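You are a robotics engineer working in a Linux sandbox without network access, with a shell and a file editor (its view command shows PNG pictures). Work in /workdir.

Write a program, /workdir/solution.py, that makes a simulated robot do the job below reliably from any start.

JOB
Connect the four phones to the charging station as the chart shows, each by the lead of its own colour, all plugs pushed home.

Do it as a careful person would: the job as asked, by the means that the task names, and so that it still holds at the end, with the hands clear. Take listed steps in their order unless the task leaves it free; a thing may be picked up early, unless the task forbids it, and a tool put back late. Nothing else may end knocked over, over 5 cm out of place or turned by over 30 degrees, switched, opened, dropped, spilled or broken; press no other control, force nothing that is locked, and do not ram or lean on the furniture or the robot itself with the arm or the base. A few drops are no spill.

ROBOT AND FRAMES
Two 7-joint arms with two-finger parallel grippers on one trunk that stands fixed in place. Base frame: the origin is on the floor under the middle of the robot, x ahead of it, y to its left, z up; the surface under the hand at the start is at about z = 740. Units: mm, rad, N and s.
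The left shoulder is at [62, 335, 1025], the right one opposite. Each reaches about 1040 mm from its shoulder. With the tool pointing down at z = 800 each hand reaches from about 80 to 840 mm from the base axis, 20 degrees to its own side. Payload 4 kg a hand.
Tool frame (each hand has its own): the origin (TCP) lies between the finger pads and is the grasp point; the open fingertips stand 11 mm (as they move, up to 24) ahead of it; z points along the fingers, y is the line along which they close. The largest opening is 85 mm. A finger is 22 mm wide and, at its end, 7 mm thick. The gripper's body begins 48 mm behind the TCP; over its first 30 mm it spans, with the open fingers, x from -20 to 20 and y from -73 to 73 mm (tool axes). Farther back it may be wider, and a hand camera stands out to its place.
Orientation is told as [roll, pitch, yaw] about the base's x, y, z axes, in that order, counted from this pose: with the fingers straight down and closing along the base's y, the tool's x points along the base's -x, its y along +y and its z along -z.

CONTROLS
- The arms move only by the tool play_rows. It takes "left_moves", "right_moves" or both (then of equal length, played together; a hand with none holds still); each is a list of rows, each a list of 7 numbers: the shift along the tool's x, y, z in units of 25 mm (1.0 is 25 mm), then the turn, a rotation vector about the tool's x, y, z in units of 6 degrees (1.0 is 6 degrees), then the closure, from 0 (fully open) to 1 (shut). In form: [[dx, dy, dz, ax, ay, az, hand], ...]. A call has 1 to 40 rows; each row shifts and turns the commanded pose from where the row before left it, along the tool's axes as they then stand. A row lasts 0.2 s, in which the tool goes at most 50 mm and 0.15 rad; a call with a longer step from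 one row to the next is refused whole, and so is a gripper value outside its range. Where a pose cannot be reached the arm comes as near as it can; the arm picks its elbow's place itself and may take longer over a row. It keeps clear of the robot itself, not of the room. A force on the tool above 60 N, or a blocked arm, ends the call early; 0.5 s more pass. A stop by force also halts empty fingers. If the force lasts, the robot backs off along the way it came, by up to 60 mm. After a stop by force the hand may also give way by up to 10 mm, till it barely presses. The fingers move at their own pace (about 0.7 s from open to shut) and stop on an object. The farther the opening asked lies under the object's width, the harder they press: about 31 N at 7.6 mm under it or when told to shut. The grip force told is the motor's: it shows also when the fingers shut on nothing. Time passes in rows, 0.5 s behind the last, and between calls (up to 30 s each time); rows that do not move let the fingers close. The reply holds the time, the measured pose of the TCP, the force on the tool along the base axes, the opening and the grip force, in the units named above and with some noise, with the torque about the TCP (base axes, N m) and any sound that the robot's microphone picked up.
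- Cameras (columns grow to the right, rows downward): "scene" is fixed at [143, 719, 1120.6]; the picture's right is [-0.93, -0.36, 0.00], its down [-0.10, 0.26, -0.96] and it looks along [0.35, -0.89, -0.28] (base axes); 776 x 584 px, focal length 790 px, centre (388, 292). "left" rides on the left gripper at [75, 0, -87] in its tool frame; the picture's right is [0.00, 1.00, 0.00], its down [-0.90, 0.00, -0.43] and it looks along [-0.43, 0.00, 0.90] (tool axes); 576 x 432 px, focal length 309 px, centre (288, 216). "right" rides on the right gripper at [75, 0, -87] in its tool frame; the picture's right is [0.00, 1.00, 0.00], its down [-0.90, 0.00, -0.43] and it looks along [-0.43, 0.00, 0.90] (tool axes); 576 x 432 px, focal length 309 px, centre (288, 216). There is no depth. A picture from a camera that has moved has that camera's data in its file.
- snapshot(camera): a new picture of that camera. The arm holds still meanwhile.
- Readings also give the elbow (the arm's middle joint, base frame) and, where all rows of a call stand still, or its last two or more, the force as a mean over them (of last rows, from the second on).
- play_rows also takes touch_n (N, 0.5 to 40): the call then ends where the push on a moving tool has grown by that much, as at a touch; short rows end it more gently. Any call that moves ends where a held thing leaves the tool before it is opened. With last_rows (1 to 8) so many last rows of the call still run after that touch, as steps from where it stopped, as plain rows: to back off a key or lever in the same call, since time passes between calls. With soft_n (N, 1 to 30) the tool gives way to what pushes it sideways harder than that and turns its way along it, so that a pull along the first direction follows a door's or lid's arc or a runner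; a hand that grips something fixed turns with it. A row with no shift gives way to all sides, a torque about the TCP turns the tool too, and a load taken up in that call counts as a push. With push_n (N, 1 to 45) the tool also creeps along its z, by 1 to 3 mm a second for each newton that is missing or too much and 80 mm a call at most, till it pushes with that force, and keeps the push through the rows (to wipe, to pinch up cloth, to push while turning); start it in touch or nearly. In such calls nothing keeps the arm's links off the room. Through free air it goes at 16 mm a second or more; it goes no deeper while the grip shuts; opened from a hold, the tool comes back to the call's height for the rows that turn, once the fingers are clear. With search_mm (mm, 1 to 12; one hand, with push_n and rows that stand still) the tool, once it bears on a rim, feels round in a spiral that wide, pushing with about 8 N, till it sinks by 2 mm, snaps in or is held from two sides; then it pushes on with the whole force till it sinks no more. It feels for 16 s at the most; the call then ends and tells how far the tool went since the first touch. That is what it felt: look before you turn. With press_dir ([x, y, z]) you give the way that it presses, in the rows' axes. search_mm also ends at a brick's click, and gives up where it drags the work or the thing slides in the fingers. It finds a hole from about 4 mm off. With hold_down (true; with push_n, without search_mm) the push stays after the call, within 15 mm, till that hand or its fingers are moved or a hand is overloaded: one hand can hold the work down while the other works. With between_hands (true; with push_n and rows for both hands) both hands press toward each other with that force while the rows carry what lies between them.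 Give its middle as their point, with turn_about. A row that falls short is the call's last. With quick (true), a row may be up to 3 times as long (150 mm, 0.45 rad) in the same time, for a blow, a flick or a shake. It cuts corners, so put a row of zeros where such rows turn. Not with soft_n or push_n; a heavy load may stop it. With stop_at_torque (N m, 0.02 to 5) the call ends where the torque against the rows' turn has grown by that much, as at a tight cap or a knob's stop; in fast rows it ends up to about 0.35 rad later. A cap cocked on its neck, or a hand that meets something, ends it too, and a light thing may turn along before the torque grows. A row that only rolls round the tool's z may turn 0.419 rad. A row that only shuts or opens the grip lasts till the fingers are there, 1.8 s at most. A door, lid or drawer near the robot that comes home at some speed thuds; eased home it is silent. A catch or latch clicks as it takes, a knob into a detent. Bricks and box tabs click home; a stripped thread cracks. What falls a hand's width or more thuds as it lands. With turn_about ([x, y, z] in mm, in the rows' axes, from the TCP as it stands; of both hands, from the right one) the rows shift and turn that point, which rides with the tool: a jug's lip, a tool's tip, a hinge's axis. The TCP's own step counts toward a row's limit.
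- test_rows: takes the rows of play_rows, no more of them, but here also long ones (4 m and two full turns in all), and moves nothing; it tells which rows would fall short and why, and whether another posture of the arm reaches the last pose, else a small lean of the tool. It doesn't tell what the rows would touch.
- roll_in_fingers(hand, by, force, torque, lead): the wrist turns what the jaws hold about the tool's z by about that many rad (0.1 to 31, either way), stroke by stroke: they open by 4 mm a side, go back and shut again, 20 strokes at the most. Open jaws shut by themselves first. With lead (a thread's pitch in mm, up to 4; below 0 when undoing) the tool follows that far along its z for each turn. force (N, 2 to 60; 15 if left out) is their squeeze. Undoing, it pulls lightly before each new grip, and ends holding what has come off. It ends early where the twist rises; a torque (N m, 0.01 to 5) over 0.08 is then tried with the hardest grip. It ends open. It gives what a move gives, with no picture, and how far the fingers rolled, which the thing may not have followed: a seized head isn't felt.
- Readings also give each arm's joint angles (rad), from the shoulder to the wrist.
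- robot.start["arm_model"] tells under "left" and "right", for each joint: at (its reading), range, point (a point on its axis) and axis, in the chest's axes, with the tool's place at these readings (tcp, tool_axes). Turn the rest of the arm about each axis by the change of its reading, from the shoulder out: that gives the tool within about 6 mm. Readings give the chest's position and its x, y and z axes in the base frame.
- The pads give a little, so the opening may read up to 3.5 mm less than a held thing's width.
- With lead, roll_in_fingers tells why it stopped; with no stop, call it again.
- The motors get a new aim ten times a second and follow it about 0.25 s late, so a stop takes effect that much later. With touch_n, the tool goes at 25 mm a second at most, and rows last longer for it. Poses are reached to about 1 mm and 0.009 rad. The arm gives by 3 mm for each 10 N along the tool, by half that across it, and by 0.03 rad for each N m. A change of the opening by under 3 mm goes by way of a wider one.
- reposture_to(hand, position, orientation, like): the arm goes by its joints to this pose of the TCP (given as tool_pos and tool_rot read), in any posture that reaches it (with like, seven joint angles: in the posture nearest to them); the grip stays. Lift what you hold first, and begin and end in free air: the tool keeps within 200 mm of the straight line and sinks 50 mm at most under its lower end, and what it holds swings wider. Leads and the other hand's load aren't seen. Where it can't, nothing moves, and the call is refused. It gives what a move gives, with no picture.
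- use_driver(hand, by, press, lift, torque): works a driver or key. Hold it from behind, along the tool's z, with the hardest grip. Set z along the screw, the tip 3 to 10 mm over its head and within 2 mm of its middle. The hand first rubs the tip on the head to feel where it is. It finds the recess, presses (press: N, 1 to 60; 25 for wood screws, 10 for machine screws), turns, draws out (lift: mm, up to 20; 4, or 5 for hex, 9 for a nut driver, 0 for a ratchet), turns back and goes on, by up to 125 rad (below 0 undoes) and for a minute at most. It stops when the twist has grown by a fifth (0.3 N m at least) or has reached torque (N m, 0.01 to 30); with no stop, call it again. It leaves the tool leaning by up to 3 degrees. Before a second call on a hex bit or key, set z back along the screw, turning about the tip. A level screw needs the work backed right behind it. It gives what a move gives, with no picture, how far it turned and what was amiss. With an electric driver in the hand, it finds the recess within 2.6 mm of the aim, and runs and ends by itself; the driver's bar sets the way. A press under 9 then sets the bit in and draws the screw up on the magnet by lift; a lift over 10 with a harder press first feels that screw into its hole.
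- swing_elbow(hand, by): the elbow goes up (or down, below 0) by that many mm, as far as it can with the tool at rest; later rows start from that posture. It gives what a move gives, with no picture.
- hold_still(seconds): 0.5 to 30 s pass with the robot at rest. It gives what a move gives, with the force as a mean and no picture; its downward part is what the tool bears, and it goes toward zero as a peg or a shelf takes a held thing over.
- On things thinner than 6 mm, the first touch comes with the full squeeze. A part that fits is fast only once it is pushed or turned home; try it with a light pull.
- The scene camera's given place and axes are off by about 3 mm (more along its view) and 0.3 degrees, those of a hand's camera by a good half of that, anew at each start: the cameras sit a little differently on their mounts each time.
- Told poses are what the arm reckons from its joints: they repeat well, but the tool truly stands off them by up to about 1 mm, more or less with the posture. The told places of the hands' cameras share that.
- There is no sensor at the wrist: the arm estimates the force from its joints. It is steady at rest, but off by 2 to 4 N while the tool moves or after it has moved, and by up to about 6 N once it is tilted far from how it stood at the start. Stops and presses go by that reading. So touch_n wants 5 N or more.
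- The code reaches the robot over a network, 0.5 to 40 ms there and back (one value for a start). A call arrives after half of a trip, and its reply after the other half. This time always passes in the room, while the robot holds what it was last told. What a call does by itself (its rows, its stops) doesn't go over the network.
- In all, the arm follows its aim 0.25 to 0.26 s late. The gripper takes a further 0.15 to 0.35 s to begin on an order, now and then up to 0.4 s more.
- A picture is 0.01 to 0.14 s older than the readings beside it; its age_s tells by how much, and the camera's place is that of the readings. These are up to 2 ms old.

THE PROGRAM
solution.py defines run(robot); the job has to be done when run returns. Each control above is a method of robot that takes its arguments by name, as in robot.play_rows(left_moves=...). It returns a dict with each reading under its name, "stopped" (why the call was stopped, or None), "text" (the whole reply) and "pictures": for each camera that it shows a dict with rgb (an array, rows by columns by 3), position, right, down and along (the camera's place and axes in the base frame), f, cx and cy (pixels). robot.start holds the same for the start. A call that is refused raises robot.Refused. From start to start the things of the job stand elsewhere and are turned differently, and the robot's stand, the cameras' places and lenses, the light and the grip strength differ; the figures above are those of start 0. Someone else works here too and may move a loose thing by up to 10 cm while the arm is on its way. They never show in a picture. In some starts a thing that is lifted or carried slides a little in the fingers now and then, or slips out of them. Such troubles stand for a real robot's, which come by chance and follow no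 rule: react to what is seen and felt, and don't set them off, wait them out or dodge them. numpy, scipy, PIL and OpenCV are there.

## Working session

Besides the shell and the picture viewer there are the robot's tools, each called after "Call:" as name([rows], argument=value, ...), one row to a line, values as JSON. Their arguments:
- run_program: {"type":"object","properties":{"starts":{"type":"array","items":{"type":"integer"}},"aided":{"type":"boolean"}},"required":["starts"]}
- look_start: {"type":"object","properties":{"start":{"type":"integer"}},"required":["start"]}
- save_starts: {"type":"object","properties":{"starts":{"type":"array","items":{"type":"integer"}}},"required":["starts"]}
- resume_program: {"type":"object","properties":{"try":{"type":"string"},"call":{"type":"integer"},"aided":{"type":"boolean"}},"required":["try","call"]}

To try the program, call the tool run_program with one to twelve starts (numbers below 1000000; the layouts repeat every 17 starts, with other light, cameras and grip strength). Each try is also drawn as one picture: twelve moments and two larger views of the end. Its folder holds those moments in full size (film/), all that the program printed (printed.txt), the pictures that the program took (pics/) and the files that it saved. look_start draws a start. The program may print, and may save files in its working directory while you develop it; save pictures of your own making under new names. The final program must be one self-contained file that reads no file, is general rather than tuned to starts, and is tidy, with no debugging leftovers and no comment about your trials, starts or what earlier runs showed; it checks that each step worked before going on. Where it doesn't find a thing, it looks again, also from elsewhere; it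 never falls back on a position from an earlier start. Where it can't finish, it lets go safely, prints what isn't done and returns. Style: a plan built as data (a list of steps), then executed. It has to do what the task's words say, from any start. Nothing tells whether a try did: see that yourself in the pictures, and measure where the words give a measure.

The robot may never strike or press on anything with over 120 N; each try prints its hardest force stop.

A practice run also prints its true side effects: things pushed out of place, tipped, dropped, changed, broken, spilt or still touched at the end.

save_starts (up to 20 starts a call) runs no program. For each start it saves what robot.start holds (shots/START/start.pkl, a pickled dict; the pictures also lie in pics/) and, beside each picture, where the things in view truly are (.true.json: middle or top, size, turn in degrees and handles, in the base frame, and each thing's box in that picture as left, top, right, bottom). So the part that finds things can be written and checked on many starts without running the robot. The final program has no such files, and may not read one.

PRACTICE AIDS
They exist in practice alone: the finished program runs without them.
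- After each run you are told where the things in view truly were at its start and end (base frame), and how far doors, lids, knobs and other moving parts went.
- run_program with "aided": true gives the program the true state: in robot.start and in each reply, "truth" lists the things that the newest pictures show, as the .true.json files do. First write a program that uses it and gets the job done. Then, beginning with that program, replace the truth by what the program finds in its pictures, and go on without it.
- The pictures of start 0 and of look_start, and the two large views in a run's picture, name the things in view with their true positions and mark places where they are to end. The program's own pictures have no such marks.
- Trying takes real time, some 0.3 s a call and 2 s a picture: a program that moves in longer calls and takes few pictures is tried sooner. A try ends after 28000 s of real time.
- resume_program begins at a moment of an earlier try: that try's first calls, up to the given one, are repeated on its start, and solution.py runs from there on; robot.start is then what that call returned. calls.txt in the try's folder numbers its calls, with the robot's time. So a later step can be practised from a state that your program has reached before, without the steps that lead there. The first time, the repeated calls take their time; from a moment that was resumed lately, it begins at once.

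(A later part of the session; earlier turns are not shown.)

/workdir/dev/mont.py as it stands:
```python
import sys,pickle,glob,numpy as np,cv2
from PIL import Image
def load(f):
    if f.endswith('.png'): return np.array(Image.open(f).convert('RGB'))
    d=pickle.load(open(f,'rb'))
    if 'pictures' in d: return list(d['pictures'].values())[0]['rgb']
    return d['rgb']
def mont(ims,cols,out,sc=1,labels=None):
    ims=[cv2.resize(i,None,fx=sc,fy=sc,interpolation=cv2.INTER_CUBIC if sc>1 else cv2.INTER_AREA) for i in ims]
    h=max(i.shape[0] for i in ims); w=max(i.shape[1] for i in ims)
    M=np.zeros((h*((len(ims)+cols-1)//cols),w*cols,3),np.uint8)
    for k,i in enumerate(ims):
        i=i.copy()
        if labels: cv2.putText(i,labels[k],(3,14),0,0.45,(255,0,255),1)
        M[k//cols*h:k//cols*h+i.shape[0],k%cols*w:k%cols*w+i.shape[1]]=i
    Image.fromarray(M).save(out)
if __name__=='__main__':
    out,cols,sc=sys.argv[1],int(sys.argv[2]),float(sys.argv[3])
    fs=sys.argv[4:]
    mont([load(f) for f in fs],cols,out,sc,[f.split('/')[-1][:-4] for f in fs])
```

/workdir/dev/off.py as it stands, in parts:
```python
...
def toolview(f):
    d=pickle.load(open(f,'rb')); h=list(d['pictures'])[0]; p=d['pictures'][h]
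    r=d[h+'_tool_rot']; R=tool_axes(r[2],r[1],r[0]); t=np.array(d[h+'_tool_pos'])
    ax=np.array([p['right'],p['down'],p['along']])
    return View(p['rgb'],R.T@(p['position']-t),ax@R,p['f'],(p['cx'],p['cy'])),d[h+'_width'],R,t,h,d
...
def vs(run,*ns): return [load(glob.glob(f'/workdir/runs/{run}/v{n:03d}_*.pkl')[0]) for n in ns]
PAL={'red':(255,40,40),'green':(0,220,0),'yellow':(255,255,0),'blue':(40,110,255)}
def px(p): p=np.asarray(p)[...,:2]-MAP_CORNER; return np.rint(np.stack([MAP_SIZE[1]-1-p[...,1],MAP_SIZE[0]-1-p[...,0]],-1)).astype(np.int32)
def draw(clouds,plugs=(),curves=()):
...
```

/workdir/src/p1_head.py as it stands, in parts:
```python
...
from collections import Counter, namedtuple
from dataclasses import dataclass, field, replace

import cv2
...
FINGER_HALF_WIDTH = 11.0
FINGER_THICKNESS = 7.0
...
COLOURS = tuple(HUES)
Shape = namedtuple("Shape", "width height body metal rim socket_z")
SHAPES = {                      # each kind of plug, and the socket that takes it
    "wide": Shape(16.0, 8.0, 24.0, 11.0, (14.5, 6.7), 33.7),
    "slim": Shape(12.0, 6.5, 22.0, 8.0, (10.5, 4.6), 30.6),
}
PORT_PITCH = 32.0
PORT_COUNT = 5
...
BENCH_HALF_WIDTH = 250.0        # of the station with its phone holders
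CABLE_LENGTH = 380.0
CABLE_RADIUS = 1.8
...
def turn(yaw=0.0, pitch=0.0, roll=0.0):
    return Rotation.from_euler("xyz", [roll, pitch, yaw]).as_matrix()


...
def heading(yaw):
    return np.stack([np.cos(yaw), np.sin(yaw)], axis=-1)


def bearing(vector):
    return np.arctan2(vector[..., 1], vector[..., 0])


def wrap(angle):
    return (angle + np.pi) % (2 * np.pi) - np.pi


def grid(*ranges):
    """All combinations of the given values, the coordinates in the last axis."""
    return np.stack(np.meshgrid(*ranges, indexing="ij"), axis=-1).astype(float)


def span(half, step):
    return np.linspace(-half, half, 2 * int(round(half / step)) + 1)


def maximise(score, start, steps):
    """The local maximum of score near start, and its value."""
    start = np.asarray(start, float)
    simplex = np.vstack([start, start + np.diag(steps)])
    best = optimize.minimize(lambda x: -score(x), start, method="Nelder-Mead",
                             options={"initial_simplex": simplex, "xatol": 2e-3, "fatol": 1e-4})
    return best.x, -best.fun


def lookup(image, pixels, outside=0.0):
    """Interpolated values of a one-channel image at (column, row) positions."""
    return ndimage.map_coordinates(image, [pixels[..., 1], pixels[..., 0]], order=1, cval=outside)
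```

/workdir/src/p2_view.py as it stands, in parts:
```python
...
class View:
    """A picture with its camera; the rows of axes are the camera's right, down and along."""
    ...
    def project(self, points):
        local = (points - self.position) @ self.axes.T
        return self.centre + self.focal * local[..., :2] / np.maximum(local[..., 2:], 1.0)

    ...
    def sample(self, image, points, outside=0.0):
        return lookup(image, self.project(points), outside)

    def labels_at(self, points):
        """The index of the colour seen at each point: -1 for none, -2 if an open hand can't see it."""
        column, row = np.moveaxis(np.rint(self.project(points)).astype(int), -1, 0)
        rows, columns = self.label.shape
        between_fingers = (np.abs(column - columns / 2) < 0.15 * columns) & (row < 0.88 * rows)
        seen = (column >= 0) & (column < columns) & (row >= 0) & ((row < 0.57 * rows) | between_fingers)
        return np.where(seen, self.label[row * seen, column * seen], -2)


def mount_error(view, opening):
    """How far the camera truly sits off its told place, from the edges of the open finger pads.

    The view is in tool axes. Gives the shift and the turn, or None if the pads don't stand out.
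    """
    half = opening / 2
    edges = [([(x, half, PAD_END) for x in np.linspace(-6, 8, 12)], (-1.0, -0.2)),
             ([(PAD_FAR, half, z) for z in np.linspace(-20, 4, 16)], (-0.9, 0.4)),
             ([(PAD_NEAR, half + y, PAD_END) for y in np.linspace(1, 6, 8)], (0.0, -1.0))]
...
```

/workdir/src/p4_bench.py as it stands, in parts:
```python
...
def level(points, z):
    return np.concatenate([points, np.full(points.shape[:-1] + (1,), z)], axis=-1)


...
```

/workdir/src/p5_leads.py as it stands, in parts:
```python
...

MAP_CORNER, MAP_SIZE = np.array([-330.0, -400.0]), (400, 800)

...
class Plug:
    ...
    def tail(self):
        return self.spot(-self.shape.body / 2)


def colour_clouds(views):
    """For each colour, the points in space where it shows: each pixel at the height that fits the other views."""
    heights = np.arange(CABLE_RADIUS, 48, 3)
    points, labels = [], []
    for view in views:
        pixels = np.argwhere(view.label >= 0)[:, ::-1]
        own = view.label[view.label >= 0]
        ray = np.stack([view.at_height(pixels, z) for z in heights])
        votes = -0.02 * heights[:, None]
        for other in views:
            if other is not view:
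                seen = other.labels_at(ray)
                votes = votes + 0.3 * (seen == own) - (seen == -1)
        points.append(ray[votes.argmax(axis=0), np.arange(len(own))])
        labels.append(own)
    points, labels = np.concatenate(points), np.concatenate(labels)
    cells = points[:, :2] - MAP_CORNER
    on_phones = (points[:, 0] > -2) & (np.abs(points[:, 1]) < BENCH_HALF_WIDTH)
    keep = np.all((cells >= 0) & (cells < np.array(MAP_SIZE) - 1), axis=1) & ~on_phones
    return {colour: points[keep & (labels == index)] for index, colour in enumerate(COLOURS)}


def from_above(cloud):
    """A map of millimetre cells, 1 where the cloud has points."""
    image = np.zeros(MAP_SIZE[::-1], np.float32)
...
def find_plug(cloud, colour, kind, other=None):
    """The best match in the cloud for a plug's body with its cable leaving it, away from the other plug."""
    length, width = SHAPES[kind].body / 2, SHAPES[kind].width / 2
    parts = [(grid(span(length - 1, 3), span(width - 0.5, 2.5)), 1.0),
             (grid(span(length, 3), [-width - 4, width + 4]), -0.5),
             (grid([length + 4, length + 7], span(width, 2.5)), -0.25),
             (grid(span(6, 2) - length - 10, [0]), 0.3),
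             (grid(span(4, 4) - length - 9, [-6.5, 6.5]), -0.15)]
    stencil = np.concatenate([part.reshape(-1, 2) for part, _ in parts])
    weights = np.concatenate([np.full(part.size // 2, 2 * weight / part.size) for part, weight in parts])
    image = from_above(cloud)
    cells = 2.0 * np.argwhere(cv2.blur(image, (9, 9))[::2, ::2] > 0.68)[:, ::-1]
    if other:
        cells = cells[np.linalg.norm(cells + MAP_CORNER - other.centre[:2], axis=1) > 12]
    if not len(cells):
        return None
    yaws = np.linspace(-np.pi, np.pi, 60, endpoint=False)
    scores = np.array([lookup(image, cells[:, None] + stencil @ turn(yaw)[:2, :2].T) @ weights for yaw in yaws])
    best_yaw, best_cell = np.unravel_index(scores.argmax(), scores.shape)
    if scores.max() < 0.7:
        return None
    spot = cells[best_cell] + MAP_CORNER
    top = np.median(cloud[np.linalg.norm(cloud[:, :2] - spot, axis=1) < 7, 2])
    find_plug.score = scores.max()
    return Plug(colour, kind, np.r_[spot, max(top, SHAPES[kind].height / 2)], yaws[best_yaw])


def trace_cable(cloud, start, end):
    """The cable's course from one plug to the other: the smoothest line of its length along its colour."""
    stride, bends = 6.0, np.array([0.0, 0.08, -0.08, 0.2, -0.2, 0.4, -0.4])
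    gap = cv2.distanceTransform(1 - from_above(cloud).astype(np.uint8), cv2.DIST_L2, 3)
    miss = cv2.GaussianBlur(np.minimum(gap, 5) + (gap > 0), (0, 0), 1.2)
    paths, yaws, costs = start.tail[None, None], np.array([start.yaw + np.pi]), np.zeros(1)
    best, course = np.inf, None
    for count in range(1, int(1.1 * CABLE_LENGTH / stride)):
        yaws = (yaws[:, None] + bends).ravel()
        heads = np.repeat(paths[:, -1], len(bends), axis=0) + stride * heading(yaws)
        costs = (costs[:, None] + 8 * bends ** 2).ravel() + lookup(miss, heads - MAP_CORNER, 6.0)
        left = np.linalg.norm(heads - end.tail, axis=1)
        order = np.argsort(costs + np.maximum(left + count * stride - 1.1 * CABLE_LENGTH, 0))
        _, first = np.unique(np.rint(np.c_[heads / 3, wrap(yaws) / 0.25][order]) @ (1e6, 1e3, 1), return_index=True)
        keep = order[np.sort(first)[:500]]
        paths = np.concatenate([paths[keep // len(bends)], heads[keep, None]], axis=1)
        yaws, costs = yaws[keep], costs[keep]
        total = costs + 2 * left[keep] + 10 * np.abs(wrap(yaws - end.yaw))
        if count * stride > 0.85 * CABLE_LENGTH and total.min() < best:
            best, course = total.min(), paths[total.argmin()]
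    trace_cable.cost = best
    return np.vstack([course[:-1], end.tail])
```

View /workdir/v/a.png

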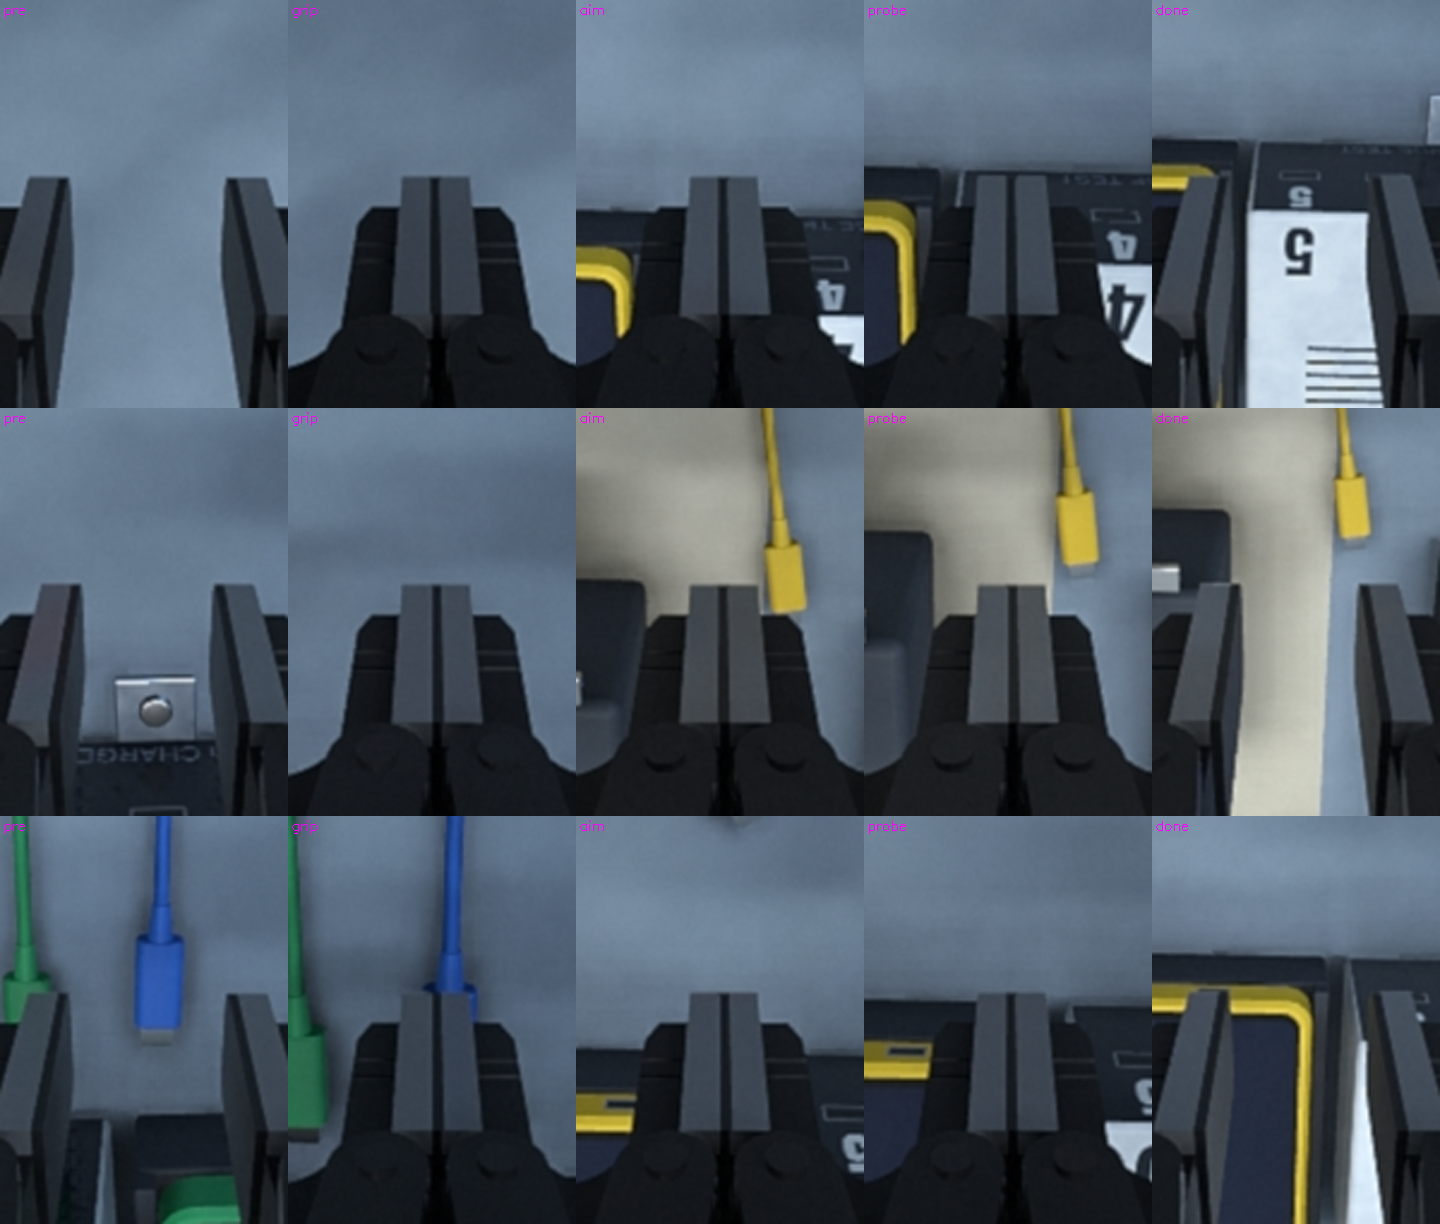

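```bash
cd /workdir && grep -hE "probe|push|tip" runs/007_start9/printed.txt | cut -c1-170 | head -30; python3 - <<'E'
import sys,glob; sys.path.insert(0,'dev')
from mont import *
ims=[];L=[]
for k in ('wide_yellow','slim_green'):
  for t in ('pre','grip','aim','probe','done'):
    f=glob.glob(f'runs/007_start9/s*_{t}_{k}.pkl')[0]; ims.append(load(f)[170:340,228:348]); L.append(t)
mont(ims,5,'v/a.png',2.4,L)
E
```

```text
wide yellow left far 550 tip [-25.5   0.   20.9] rot [0.002, -0.003, -0.14] F [-0.1, 0.7, 0.5] w 15.9  
   probe [ 2.82 -0.61 -0.1 ] rot [0.002, 0.004, -0.002] F [-3.3, -0.1, 1.1] w 15.9  
   push [10.16 -1.27 -0.21] rot [0.005, 0.016, -0.003] F [-15.2, 0.7, 4.0] w 15.9 snap 
slim yellow right far 523 tip [-21.    0.   21.2] rot [0.002, -0.002, -0.122] F [2.0, 1.0, 0.2] w 11.9  
   probe [1.74 0.74 0.84] rot [0.002, 0.003, 0.0] F [-5.3, -1.2, 3.7] w 11.9  
   push [7.07 0.56 0.67] rot [-0.002, 0.011, 0.0] F [-10.5, -1.8, 6.4] w 11.9 snap 
slim green left far 494 tip [-21.    0.   20.7] rot [-0.004, -0.003, 0.525] F [0.6, 2.1, -0.7] w 11.9  
   probe [ 2.08 -0.62  0.78] rot [0.003, 0.001, -0.004] F [-6.9, 1.5, 4.1] w 11.9  
   push [ 7.19 -1.34  0.59] rot [0.005, 0.01, -0.007] F [-12.8, 1.5, 5.8] w 11.9 snap 
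slim blue right far 491 tip [-21.    0.   21.3] rot [0.0, -0.004, 0.017] F [1.1, -0.8, 0.6] w 11.9  
   probe [1.54 0.58 0.24] rot [0.002, 0.003, 0.002] F [-5.7, -0.4, 2.3] w 11.9  
   push [6.84 0.24 0.25] rot [0.0, 0.012, 0.002] F [-12.5, -0.3, 4.2] w 11.9 snap 
wide blue right far 554 tip [-25.5   0.   25. ] rot [0.002, -0.007, 0.173] F [0.3, 2.8, -0.4] w 16.5  ght hand): the held thing left the tool; the comma
   probe [1.5  0.75 2.5 ] rot [0.0, 0.004, 0.002] F [-5.9, -2.0, 2.0] w 16.5  
   push [-0.11  1.15 -0.5 ] rot [-0.011, 0.028, 0.005] F [0.2, 0.8, 0.1] w 16.7  ght hand): the held thing left the tool; the comma
slim red left far 540 tip [-21.    0.   20.5] rot [0.003, -0.005, -0.042] F [-1.0, -1.5, -1.5] w 11.9  
   probe [ 1.5 -0.9  0.8] rot [0.005, 0.0, 0.0] F [-8.0, 0.9, 3.0] w 11.9  
   push [ 6.31 -1.34  0.71] rot [0.005, 0.009, -0.007] F [-13.6, -1.0, 4.8] w 11.9 snap 
wide red left far 534 tip [-25.5   0.   28.2] rot [0.004, -0.005, -0.351] F [1.9, 1.9, 4.9] w 12.7  
   probe [ 4.1  -0.18 -0.5 ] rot [0.0, 0.0, -0.003] F [-2.1, 1.0, -1.5] w 6.5  
   push [10.4   0.41 -1.05] rot [0.003, 0.014, -0.007] F [-12.3, 1.1, 0.1] w 6.5  
wide green left far 569 tip [-25.5   0.   19.9] rot [0.0, 0.002, 0.576] F [2.1, 0.5, -0.5] w 15.9  
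   probe [ 0.76 -0.62 -0.35] rot [0.004, 0.002, 0.0] F [-4.5, 2.4, -0.4] w 15.9  
   push [ 7.76 -1.26 -0.4 ] rot [0.007, 0.012, -0.004] F [-15.5, 2.6, 3.1] w 15.9 snap 
```

View /workdir/v/a.png

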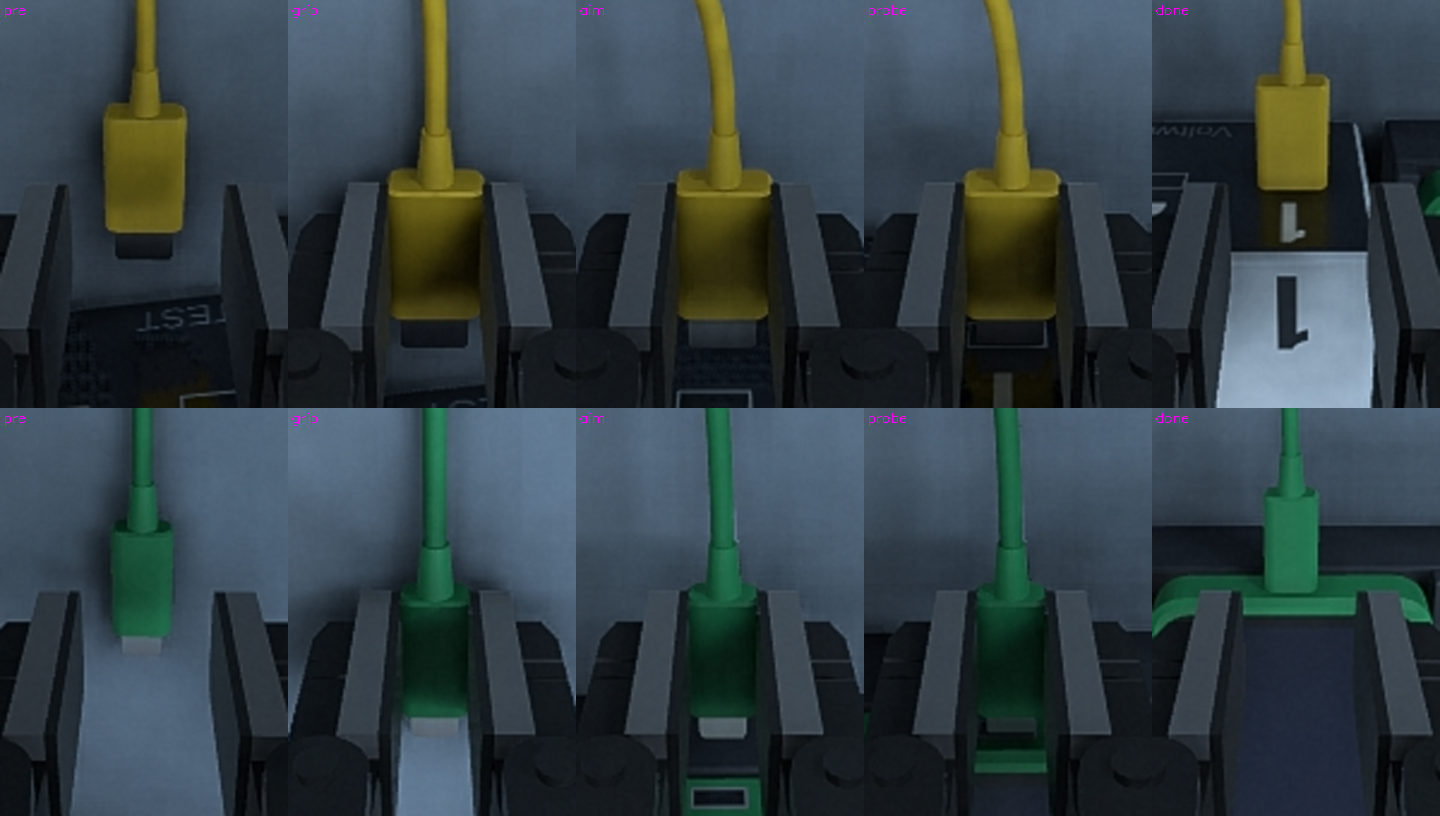

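```bash
cd /workdir && python3 - <<'E'
s=open('src/p2_view.py').read()
a=s.index("    def labels_at"); b=s.index("def mount_error")
s=s[:a]+'''    def shows(self, points, labels):
        """1 where a point shows in the colour of its label, -1 where it has none, 0 if it is hidden."""
        column, row = np.moveaxis(np.rint(self.project(points)).astype(int), -1, 0)
        rows, columns = self.label.shape
        between_fingers = (np.abs(column - columns / 2) < 0.15 * columns) & (row < 0.88 * rows)
        seen = (column >= 0) & (column < columns) & (row >= 0) & ((row < 0.57 * rows) | between_fingers)
        row, column = row * seen, column * seen
        near = ndimage.maximum_filter(self.label == np.arange(len(COLOURS))[:, None, None], (1, 5, 5))
        exact = self.label[row, column]
        return seen * np.select([exact == labels, near[labels, row, column], exact < 0], [1.0, 0.6, -1.0])


'''+s[b:]
open('src/p2_view.py','w').write(s)
s=open('src/p5_leads.py').read()
s=s.replace("np.array([-330.0, -400.0]), (400, 800)","np.array([-380.0, -420.0]), (450, 860)")
s=s.replace('''        votes = -0.02 * heights[:, None]
        for other in views:
            if other is not view:
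                seen = other.labels_at(ray)
                votes = votes + 0.3 * (seen == own) - (seen == -1)
        points.append(ray[votes.argmax(axis=0), np.arange(len(own))])
        labels.append(own)
''','''        votes = np.maximum(sum(other.shows(ray, own) for other in views if other is not view), 0)
        points.append(ray[(votes - 0.01 * heights[:, None]).argmax(axis=0), np.arange(len(own))])
        labels.append(own)
''')
s=s.replace('''def trace_cable''','''def fit_body(views, plug, freedom):
    """The centre, yaw and pitch at which the plug's body best fills its colour in the views.

    freedom tells how far each of the five may stray. Also gives the share that is filled.
    """
    index, shape = COLOURS.index(plug.colour), plug.shape
    corners = grid([-0.5, 0.5], [-0.5, 0.5], [-0.5, 0.5]).reshape(-1, 3) * (shape.body, shape.width, shape.height)
    patches = []
    for view in views:
        size = 22 * view.focal / np.linalg.norm(plug.centre - view.position)
        pixels = (np.rint(view.project(plug.centre)) + grid(*[np.arange(-int(size), size)] * 2)).reshape(-1, 2)
        own = np.clip(view.strength[index] / 0.85, 0, 1) - 0.5
        patches.append((view, pixels, lookup(own * np.isin(view.label, (-1, index)), pixels)))

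    def overlaps(pose):
        for view, pixels, own in patches:
            hull = cv2.convexHull(view.project(pose[:3] + corners @ turn(*pose[3:]).T).astype(np.float32))[:, 0]
            normals = heading(bearing(np.roll(hull, -1, axis=0) - hull) - np.pi / 2)
            outside = (normals @ pixels.T - np.sum(normals * hull, axis=1, keepdims=True)).max(axis=0)
            inside = 0.5 - 0.5 * np.tanh(outside)
            yield inside @ own, inside.sum()

    start, freedom = np.r_[plug.centre, plug.yaw, 0.0], np.asarray(freedom, float)
    free = np.diag(freedom)[freedom > 0]
    change, _ = maximise(lambda c: sum(gain for gain, _ in overlaps(start + c @ free)) - c @ c,
                         np.zeros(len(free)), np.full(len(free), 0.4))
    pose = start + change @ free
    return pose, min(0.5 + gain / area for gain, area in overlaps(pose))


def trace_cable''')
open('src/p5_leads.py','w').write(s)
E
cat > /tmp/t.py <<'E'
exec(open('/workdir/dev/off.py').read())
import time
cal={}
for h in ('left','right'):
    v,w,*_=toolview(glob.glob(f'/workdir/runs/007_start9/s*_fingers_{h}.pkl')[0]); cal[h]=(*mount_error(v,w),v.mat)
def wv(tag):
    v,w,R,t,h,d=toolview(glob.glob(f'/workdir/runs/007_start9/s*_{tag}.pkl')[0]); sh,tu,mat=cal[h]
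    tr={x['name']:x for x in d['truth']}
    return View(v.rgb,t+R@(v.position+sh)-[525,35,740],v.axes@tu.T@R.T,v.focal,v.centre+.5,mat),View(v.rgb,v.position+sh,v.axes@tu.T,v.focal,v.centre+.5,mat),tr,t
for k,c in (('wide','yellow'),('wide','green'),('slim','yellow'),('slim','green'),('slim','blue'),('slim','red')):
    a,_,tr,_=wv(f'nadir_{k}_{c}'); b=wv(f'pre_{k}_{c}')[0]; T=tr[f'{k} {c} plug']; P=np.array(T['centre'])-[525,35,740]; y=np.radians(T['yaw']+90)
    p=Plug(c,k,np.r_[P[:2]-4*heading(y),SHAPES[k].height/2],y+.05); t=time.time()
    f1,s1=fit_body([a],p,[4,4,0,.2,0]); f2,s2=fit_body([a,b],p,[4,4,4,.2,.1])
    print(k,c,(f1[:3]-P)@turn(y),np.degrees(f1[3]-y).round(1),s1.round(2),'|',(f2[:3]-P)@turn(y),np.degrees(f2[3:]-[y,0]),s2.round(2),round(time.time()-t,2))
    xs=np.arange(-25,25,.1); i=COLOURS.index(c)
    for v in (a,):
        pr=v.sample(v.strength[i],f1[:3]+grid(xs,[SHAPES[k].width/2-1.7,1.7-SHAPES[k].width/2],[SHAPES[k].height/2-1])[:,:,0]@turn(f1[3]).T).mean(1); on=xs[pr>pr[250]/2]
        pw=v.sample(v.strength[i],f1[:3]+grid([0],xs,[SHAPES[k].height/2-1])[0,:,0]@turn(f1[3]).T); ow=xs[pw>pw[250]/2]
        print('    len',on[[0,-1]],'w',ow[[0,-1]],pr[250].round(2),end=' ')
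    for tag in ('grip','aim','probe'):
        _,tv,_,t=wv(f'{tag}_{k}_{c}')
        if tag=='grip': z=t[2]-740-SHAPES[k].height/2
        q=Plug(c,k,np.array([-3,0,z]),0.); f,s=fit_body([tv],q,[4,2,0,0,.2]); print(tag,f[:2],np.degrees(f[4]).round(1),s.round(2),end=' ')
    print()
E
python3 /tmp/t.py
```

```text
wide yellow [-7.25 -1.01  0.  ] -0.1 0.93 | [-7.63 -1.01  1.39] [-0.12  1.86] 0.92 0.1
    len [-12.6  13.7] w [-8.1  8.1] 0.85 grip [-0.27  0.09] -13.5 0.88 aim [-0.33  0.14] -11.1 0.86 probe [-0.81  0.04] -13.2 0.84 
wide green [-5.55 -0.89  0.  ] 0.3 0.89 | [-5.85 -0.87  0.78] [0.26 1.17] 0.89 0.08
    len [-12.5  13.5] w [-8.1  8.1] 0.83 grip [-2.66  0.24] -9.3 0.86 aim [-2.12  0.23] -15.6 0.87 probe [-2.8  -0.02] -10.9 0.83 
slim yellow [-4.65  1.19  0.25] -0.3 0.95 | [-5.12  0.99  2.09] [ 0.06 -4.  ] 0.93 0.13
    len [-11.8  12.6] w [-6.2  6.2] 0.89 grip [-1.19  0.54] -14.8 0.85 aim [-0.98  0.65] -15.0 0.83 probe [-1.53  0.7 ] -17.0 0.83 
slim green [-4.82 -0.62  0.25] -0.2 0.87 | [-4.94 -0.69  0.62] [-0.05 -4.14] 0.87 0.26
    len [-11.4  12.6] w [-6.1  6.1] 0.82 grip [-0.24  0.34] -11.5 0.8 aim [ 0.25 -0.22] -8.9 0.84 probe [0.03 0.09] -12.9 0.84 
slim blue [-4.54  0.43  0.25] 0.5 0.93 | [-4.98  0.5   2.25] [0.18 0.3 ] 0.93 0.09
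    len [-11.6  12.5] w [-6.1  6.1] 0.89 grip [-1.23  0.81] -15.6 0.87 aim [-1.69  0.45] -15.6 0.85 probe [-1.67  0.65] -17.0 0.86 
slim red [-5.79 -0.87  0.25] -0.3 0.93 | [-6.05 -0.75  0.88] [-0.33  1.08] 0.93 0.1
    len [-11.5  12.5] w [-6.   5.9] 0.86 grip [-0.92  0.18] -10.9 0.79 aim [-1.22 -0.13] -10.2 0.79 probe [-1.35  0.1 ] -13.9 0.79 
```

```bash
cd /workdir && python3 - <<'E'
s=open('src/p1_head.py').read()
s=s.replace('Shape(16.0, 8.0, 24.0, 11.0, (14.5, 6.7), 33.7)','Shape(16.0, 8.0, 26.0, 9.0, (14.5, 6.7), 33.8)').replace('Shape(12.0, 6.5, 22.0, 8.0, (10.5, 4.6), 30.6)','Shape(12.0, 6.5, 24.0, 6.5, (10.5, 4.6), 30.9)').replace('CABLE_LENGTH = 380.0','CABLE_LENGTH = 372.0')
s=s.replace('PORT_PITCH = 32.0','OTHER_END = {"wide": "slim", "slim": "wide"}\nGRIP_BACK = 3.2                 # the fingers hold a plug this far behind the middle of its body\nPORT_PITCH = 32.0')
open('src/p1_head.py','w').write(s)
s=open('src/p5_leads.py').read()
s=s.replace("    find_plug.score = scores.max()\n","").replace("    trace_cable.cost = best\n","")
s=s.replace('''        return self.spot(-self.shape.body / 2)

''','''        return self.spot(-self.shape.body / 2)

    @property
    def points(self):
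        """Spots that cover the plug."""
        shape = self.shape
        along = np.linspace(-shape.body / 2, shape.body / 2 + shape.metal - 2, 6)
        local = grid(along, span(shape.width / 2 - CABLE_RADIUS, 5)).reshape(-1, 2)
        return self.centre[:2] + local @ turn(self.yaw)[:2, :2].T

    def __str__(self):
        return f"the {self.kind} {self.colour} plug"


@dataclass(eq=False)
class Lead:
    plugs: dict                 # by kind
    course: np.ndarray          # of the cable, from the wide plug to the slim one

    def course_from(self, kind):
        return self.course if kind == "wide" else self.course[::-1]

    @cached_property
    def points(self):
        return np.vstack([self.course, *(plug.points for plug in self.plugs.values())])

''')
s+='''def crossings(first, second):
    """Where two courses cross: the index along the first, the index along the second, the sense."""
    def cross(a, b):
        return a[..., 0] * b[..., 1] - a[..., 1] * b[..., 0]

    along_first, along_second = np.diff(first, axis=0)[:, None], np.diff(second, axis=0)[None]
    apart = second[None, :-1] - first[:-1, None]
    area = cross(along_first, along_second) + 1e-9
    s, t = cross(apart, along_second) / area, cross(apart, along_first) / area
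    return [(i, j, int(np.sign(area[i, j]))) for i, j in np.argwhere((s >= 0) & (s < 1) & (t >= 0) & (t < 1))]


def prominence(views, cloud, colour, piece):
    """High for a piece of cable that is raised or shows unbroken, as the upper one at a crossing does."""
    middle = piece.mean(axis=0)
    height = np.median(cloud[np.argsort(np.linalg.norm(cloud[:, :2] - middle, axis=1))[:60], 2])
    view = min(views, key=lambda view: np.linalg.norm(view.position[:2] - middle))
    line = resampled(piece, 25)
    across = heading(bearing(piece[-1] - piece[0]) + np.pi / 2) * span(2.5, 0.5)[:, None, None]
    shown = view.sample(view.strength[COLOURS.index(colour)], level(line + across, height))
    return min(shown.max(axis=0).min(), 0.8) + max(height - 8, 0) / 6


def find_overlaps(views, clouds, leads):
    """(upper colour, lower colour) -> the spot and the sense of each such crossing."""
    overlaps = {pair: [] for pair in itertools.permutations(leads, 2)}
    for a, b in itertools.combinations(leads, 2):
        for i, j, sense in crossings(leads[a].course, leads[b].course):
            of_a, of_b = (prominence(views, clouds[c], c, leads[c].course[max(k - 1, 0):k + 3])
                          for c, k in ((a, i), (b, j)))
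            pair, sense = ((a, b), sense) if of_a > of_b else ((b, a), -sense)
            overlaps[pair].append((leads[a].course[i], sense))
    return overlaps


'''
open('src/p5_leads.py','w').write(s)
s=open('src/p1_head.py').read()
s=s.replace("from dataclasses import dataclass, field, replace\n","from dataclasses import dataclass, replace\nfrom functools import cache, cached_property\n")
s=s.replace('''def maximise(''','''def resampled(line, count):
    """So many evenly spaced points along a line of points."""
    run = np.r_[0, np.cumsum(np.linalg.norm(np.diff(line, axis=0), axis=1))]
    return np.stack([np.interp(np.linspace(0, run[-1], count), run, values) for values in line.T], axis=1)


def maximise(''')
open('src/p1_head.py','w').write(s)
E
cat > src/p6_plan.py <<'E'
# ---------------------------------------------------------------- planning

Step = namedtuple("Step", "action colour kind")
Layout = namedtuple("Layout", "leads overlaps")

STIFFNESS = 9000.0              # of a cable against its friction on the mat
PLUG_DRAG = 2.5                 # a plug's friction against that of a piece of cable


def after_move(lead, moved):
    """The lead as it should lie once one plug is carried to a new pose: a stiff cable with friction."""
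    held, other, count = lead.plugs[moved.kind], lead.plugs[OTHER_END[moved.kind]], 16
    line = np.vstack([resampled(lead.course_from(held.kind), count + 1), other.spot(other.shape.body / 2)])
    angles = np.unwrap(np.r_[held.yaw + np.pi, bearing(np.diff(line, axis=0))])[1:]
    lengths = np.r_[np.full(count, CABLE_LENGTH / count), other.shape.body]
    drag = np.r_[np.clip(np.arange(count - 1) / 4 - 0.75, 0.02, 1), [1e3 if other.plugged else PLUG_DRAG] * 2]
    chain = np.tri(count + 1) * lengths
    bend = np.eye(count + 1) - np.eye(count + 1, k=-1)
    nodes = line[1:]
    for share in np.linspace(0, 1, int(np.linalg.norm(moved.tail - held.tail) / 15) + 4)[1:]:
        tail = held.tail + share * (moved.tail - held.tail)
        first = held.yaw + np.pi + share * wrap(moved.yaw - held.yaw)
        for slack in (8.0, 3.0, 1.0, 0.5, 0.5):
            slip = tail + chain @ heading(angles) - nodes
            weight = np.tile(drag / (np.linalg.norm(slip, axis=1) + slack), 2)
            slope = np.vstack([-chain * np.sin(angles), chain * np.cos(angles)])
            pull = slope.T @ (weight * slip.T.ravel()) + STIFFNESS / count * bend.T @ np.diff(np.r_[first, angles])
            change = np.linalg.solve(slope.T * weight @ slope + STIFFNESS / count * bend.T @ bend, -pull)
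            angles = angles + change * min(1.0, 0.3 / (np.abs(change).max() + 1e-9))
        nodes = tail + chain @ heading(angles)
    if not other.plugged:
        other = replace(other, centre=np.r_[nodes[-2:].mean(axis=0), other.centre[2]], yaw=wrap(angles[-1]))
    course = resampled(np.vstack([moved.tail, nodes[:-1]]), 63)
    return Lead({moved.kind: moved, other.kind: other}, course if moved.kind == "wide" else course[::-1])


def seated(colour, kind, socket):
    """The plug as it sits when it is home in its socket."""
    return Plug(colour, kind, socket - [SHAPES[kind].body / 2, 0, 0], 0.0, True)


def obstacles(leads, plug):
    """Spots of all that is not this plug or the stretch of cable next to it."""
    own = leads[plug.colour]
    others = [lead.points for colour, lead in leads.items() if colour != plug.colour]
    return np.vstack([own.course_from(plug.kind)[20:], own.plugs[OTHER_END[plug.kind]].points, *others])


def room(spot, yaw, width, things):
    """How far from a thing of this width the fingers can open over a spot without meeting other things."""
    along, across = np.abs((things - spot) @ turn(yaw)[:2, :2]).T
    beside = np.where(along < FINGER_HALF_WIDTH + CABLE_RADIUS + 1.5, across, np.inf).min() - CABLE_RADIUS
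    corners = spot + grid([-11, 11], [-width / 2 - 13, width / 2 + 13]).reshape(-1, 2) @ turn(yaw)[:2, :2].T
    knuckles = spot + grid([-18, 18], [-50, 50]).reshape(-1, 2) @ turn(yaw)[:2, :2].T
    if np.any((corners[:, 0] > -3) & (np.abs(corners[:, 1]) < BENCH_HALF_WIDTH)):
        return -np.inf
    if np.any((knuckles[:, 0] > 4) & (np.abs(knuckles[:, 1]) < STATION_HALF_WIDTH)):
        return -np.inf
    return min(beside - width / 2 - FINGER_THICKNESS, 20.0)


def room_round(plug, things):
    return room(plug.spot(-GRIP_BACK), plug.yaw, plug.shape.width, things)


def plan_steps(layout, sockets, failures):
    """The order of the remaining plugs that least drags, covers and hooks the other leads."""
    @cache
    def plugged_in(lead, kind):
        colour = lead.plugs[kind].colour
        return after_move(lead, seated(colour, kind, sockets[colour, kind]))

    @cache
    def meeting(upper, lower):
        found = [(upper.course[i], sense) for i, _, sense in crossings(upper.course, lower.course)]
        return found, cKDTree(upper.course).query(lower.course)[0].min()

    def outcome(leads, overlaps, colour, kind):
        before, plug = leads[colour], leads[colour].plugs[kind]
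        after, overlaps = plugged_in(before, kind), dict(overlaps)
        space = room_round(plug, obstacles(leads, plug))
        cost = np.interp(space, [LEAST_ROOM - 1, LEAST_ROOM, 12], [5, 1.5, 0])
        was, now = (lead.plugs[OTHER_END[kind]] for lead in (before, after))
        cost += 1.5 * max(abs(now.yaw) - max(abs(was.yaw), 0.5), 0) + np.linalg.norm(now.tail - was.tail) / 60
        for other in leads.keys() - {colour}:
            found, gap = meeting(after, leads[other])
            under = -sum(sense for _, sense in overlaps[other, colour])
            over = sum(sense for _, sense in found) - under
            cost += max(abs(over) + abs(under) - len(found), 0) * (1 + gap / 40) + 0.7 * (over * under < 0)
            for spot, _ in overlaps[other, colour]:
                cost += 3 * max(1 - np.linalg.norm(spot - plug.tail) / 150, 0)
                cost += np.linalg.norm(after.course - spot, axis=1).min() / 50
            alike = [(spot, sense) for spot, sense in found if sense * over > 0]
            overlaps[colour, other] = (alike + [(after.course[31], np.sign(over))] * abs(over))[:abs(over)]
        steps = [Step("pull_free", colour, kind)] * bool(space < LEAST_ROOM) + [Step("plug_in", colour, kind)]
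        return cost, steps, {**leads, colour: after}, overlaps

    def loose(leads):
        return [(colour, kind) for colour in leads for kind in SHAPES if not leads[colour].plugs[kind].plugged]

    beam = [(0.0, [], *layout)]
    for depth in range(len(loose(layout.leads))):
        best = {}
        for total, plan, leads, overlaps in beam:
            for key in loose(leads):
                cost, steps, *state = outcome(leads, overlaps, *key)
                cost = total + (cost + 4 * max(failures[key] - 1, 0) * (depth == 0)) * 0.97 ** depth
                if cost < best.get(tuple(state[0].values()), [np.inf])[0]:
                    best[tuple(state[0].values())] = (cost, plan + steps, *state)
        beam = sorted(best.values(), key=lambda entry: entry[0])[:60]
    plan_steps.cost = beam[0][0]
    return beam[0][1]


E
sed -i 's/^PLUG_DRAG = 2.5 .*/&\nLEAST_ROOM = 0.5                # beside each finger, to take hold of a plug/' src/p6_plan.py
sed -i 's/^BENCH_HALF_WIDTH = 250.0 .*/STATION_HALF_WIDTH = 80.0\n&/' src/p1_head.py
cat > /tmp/t.py <<'E'
exec(open('/workdir/dev/off.py').read())
import time
ims=[]
SOCK={}
for c,p,v in (('red',32,208),('green',-32,128),('yellow',64,-128),('blue',-64,-208)): SOCK[c,'wide']=np.array([0,p,33.8]); SOCK[c,'slim']=np.array([.6,v,30.9])
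for r in (0,3,4,6,13):
    V=vs(f'009_start{r}',8,9,10,11,21,22); t=time.time()
    C=colour_clouds(V); L={}
    for c in COLOURS:
        w=find_plug(C[c],c,'wide'); s=find_plug(C[c],c,'slim',w); L[c]=Lead({'wide':w,'slim':s},trace_cable(C[c],w,s))
    O=find_overlaps(V,C,L); t1=time.time()
    plan=plan_steps(Layout(L,O),SOCK,Counter())
    print(r,{k:[s for _,s in v] for k,v in O.items() if v},[s.action[:3]+' '+s.kind[0]+s.colour[0] for s in plan],round(plan_steps.cost,1),round(t1-t,1),round(time.time()-t1,1))
    ims.append(draw(C,[p for l in L.values() for p in l.plugs.values()],[]))
    im=draw({}); 
    for s in plan:
        if s.action=='plug_in':
            L[s.colour]=after_move(L[s.colour],seated(s.colour,s.kind,SOCK[s.colour,s.kind]))
            cv2.polylines(im,[px(L[s.colour].course)],False,PAL[s.colour],3 if all(p.plugged for p in L[s.colour].plugs.values()) else 1)
    ims.append(im)
mont(ims,2,'v/a.png',.7)
E
python3 /tmp/t.py
```

```text
0 {('yellow', 'red'): [1]} ['plu sy', 'plu wy', 'plu wr', 'plu wb', 'plu sg', 'pul sr', 'plu sr', 'pul sb', 'plu sb', 'pul wg', 'plu wg'] 13.5 0.9 0.4
3 {('blue', 'green'): [-1]} ['plu sy', 'plu sg', 'plu wr', 'plu wy', 'plu sb', 'plu wg', 'plu wb', 'plu sr'] 16.0 1.0 0.4
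4 {('red', 'yellow'): [-1], ('red', 'blue'): [1]} ['plu sg', 'pul sr', 'plu sr', 'plu sy', 'plu sb', 'plu wb', 'plu wr', 'plu wg', 'plu wy'] 9.2 0.9 0.4
6 {('red', 'yellow'): [1], ('red', 'blue'): [1], ('green', 'blue'): [-1], ('yellow', 'red'): [1], ('blue', 'green'): [-1]} ['plu sy', 'plu wr', 'plu sg', 'plu sr', 'plu sb', 'plu wg', 'plu wb', 'plu wy'] 19.8 0.9 0.5
13 {('red', 'yellow'): [-1]} ['plu wr', 'plu wb', 'plu sr', 'plu wy', 'plu sy', 'plu wg', 'plu sg', 'pul sb', 'plu sb'] 8.5 1.1 0.5
```

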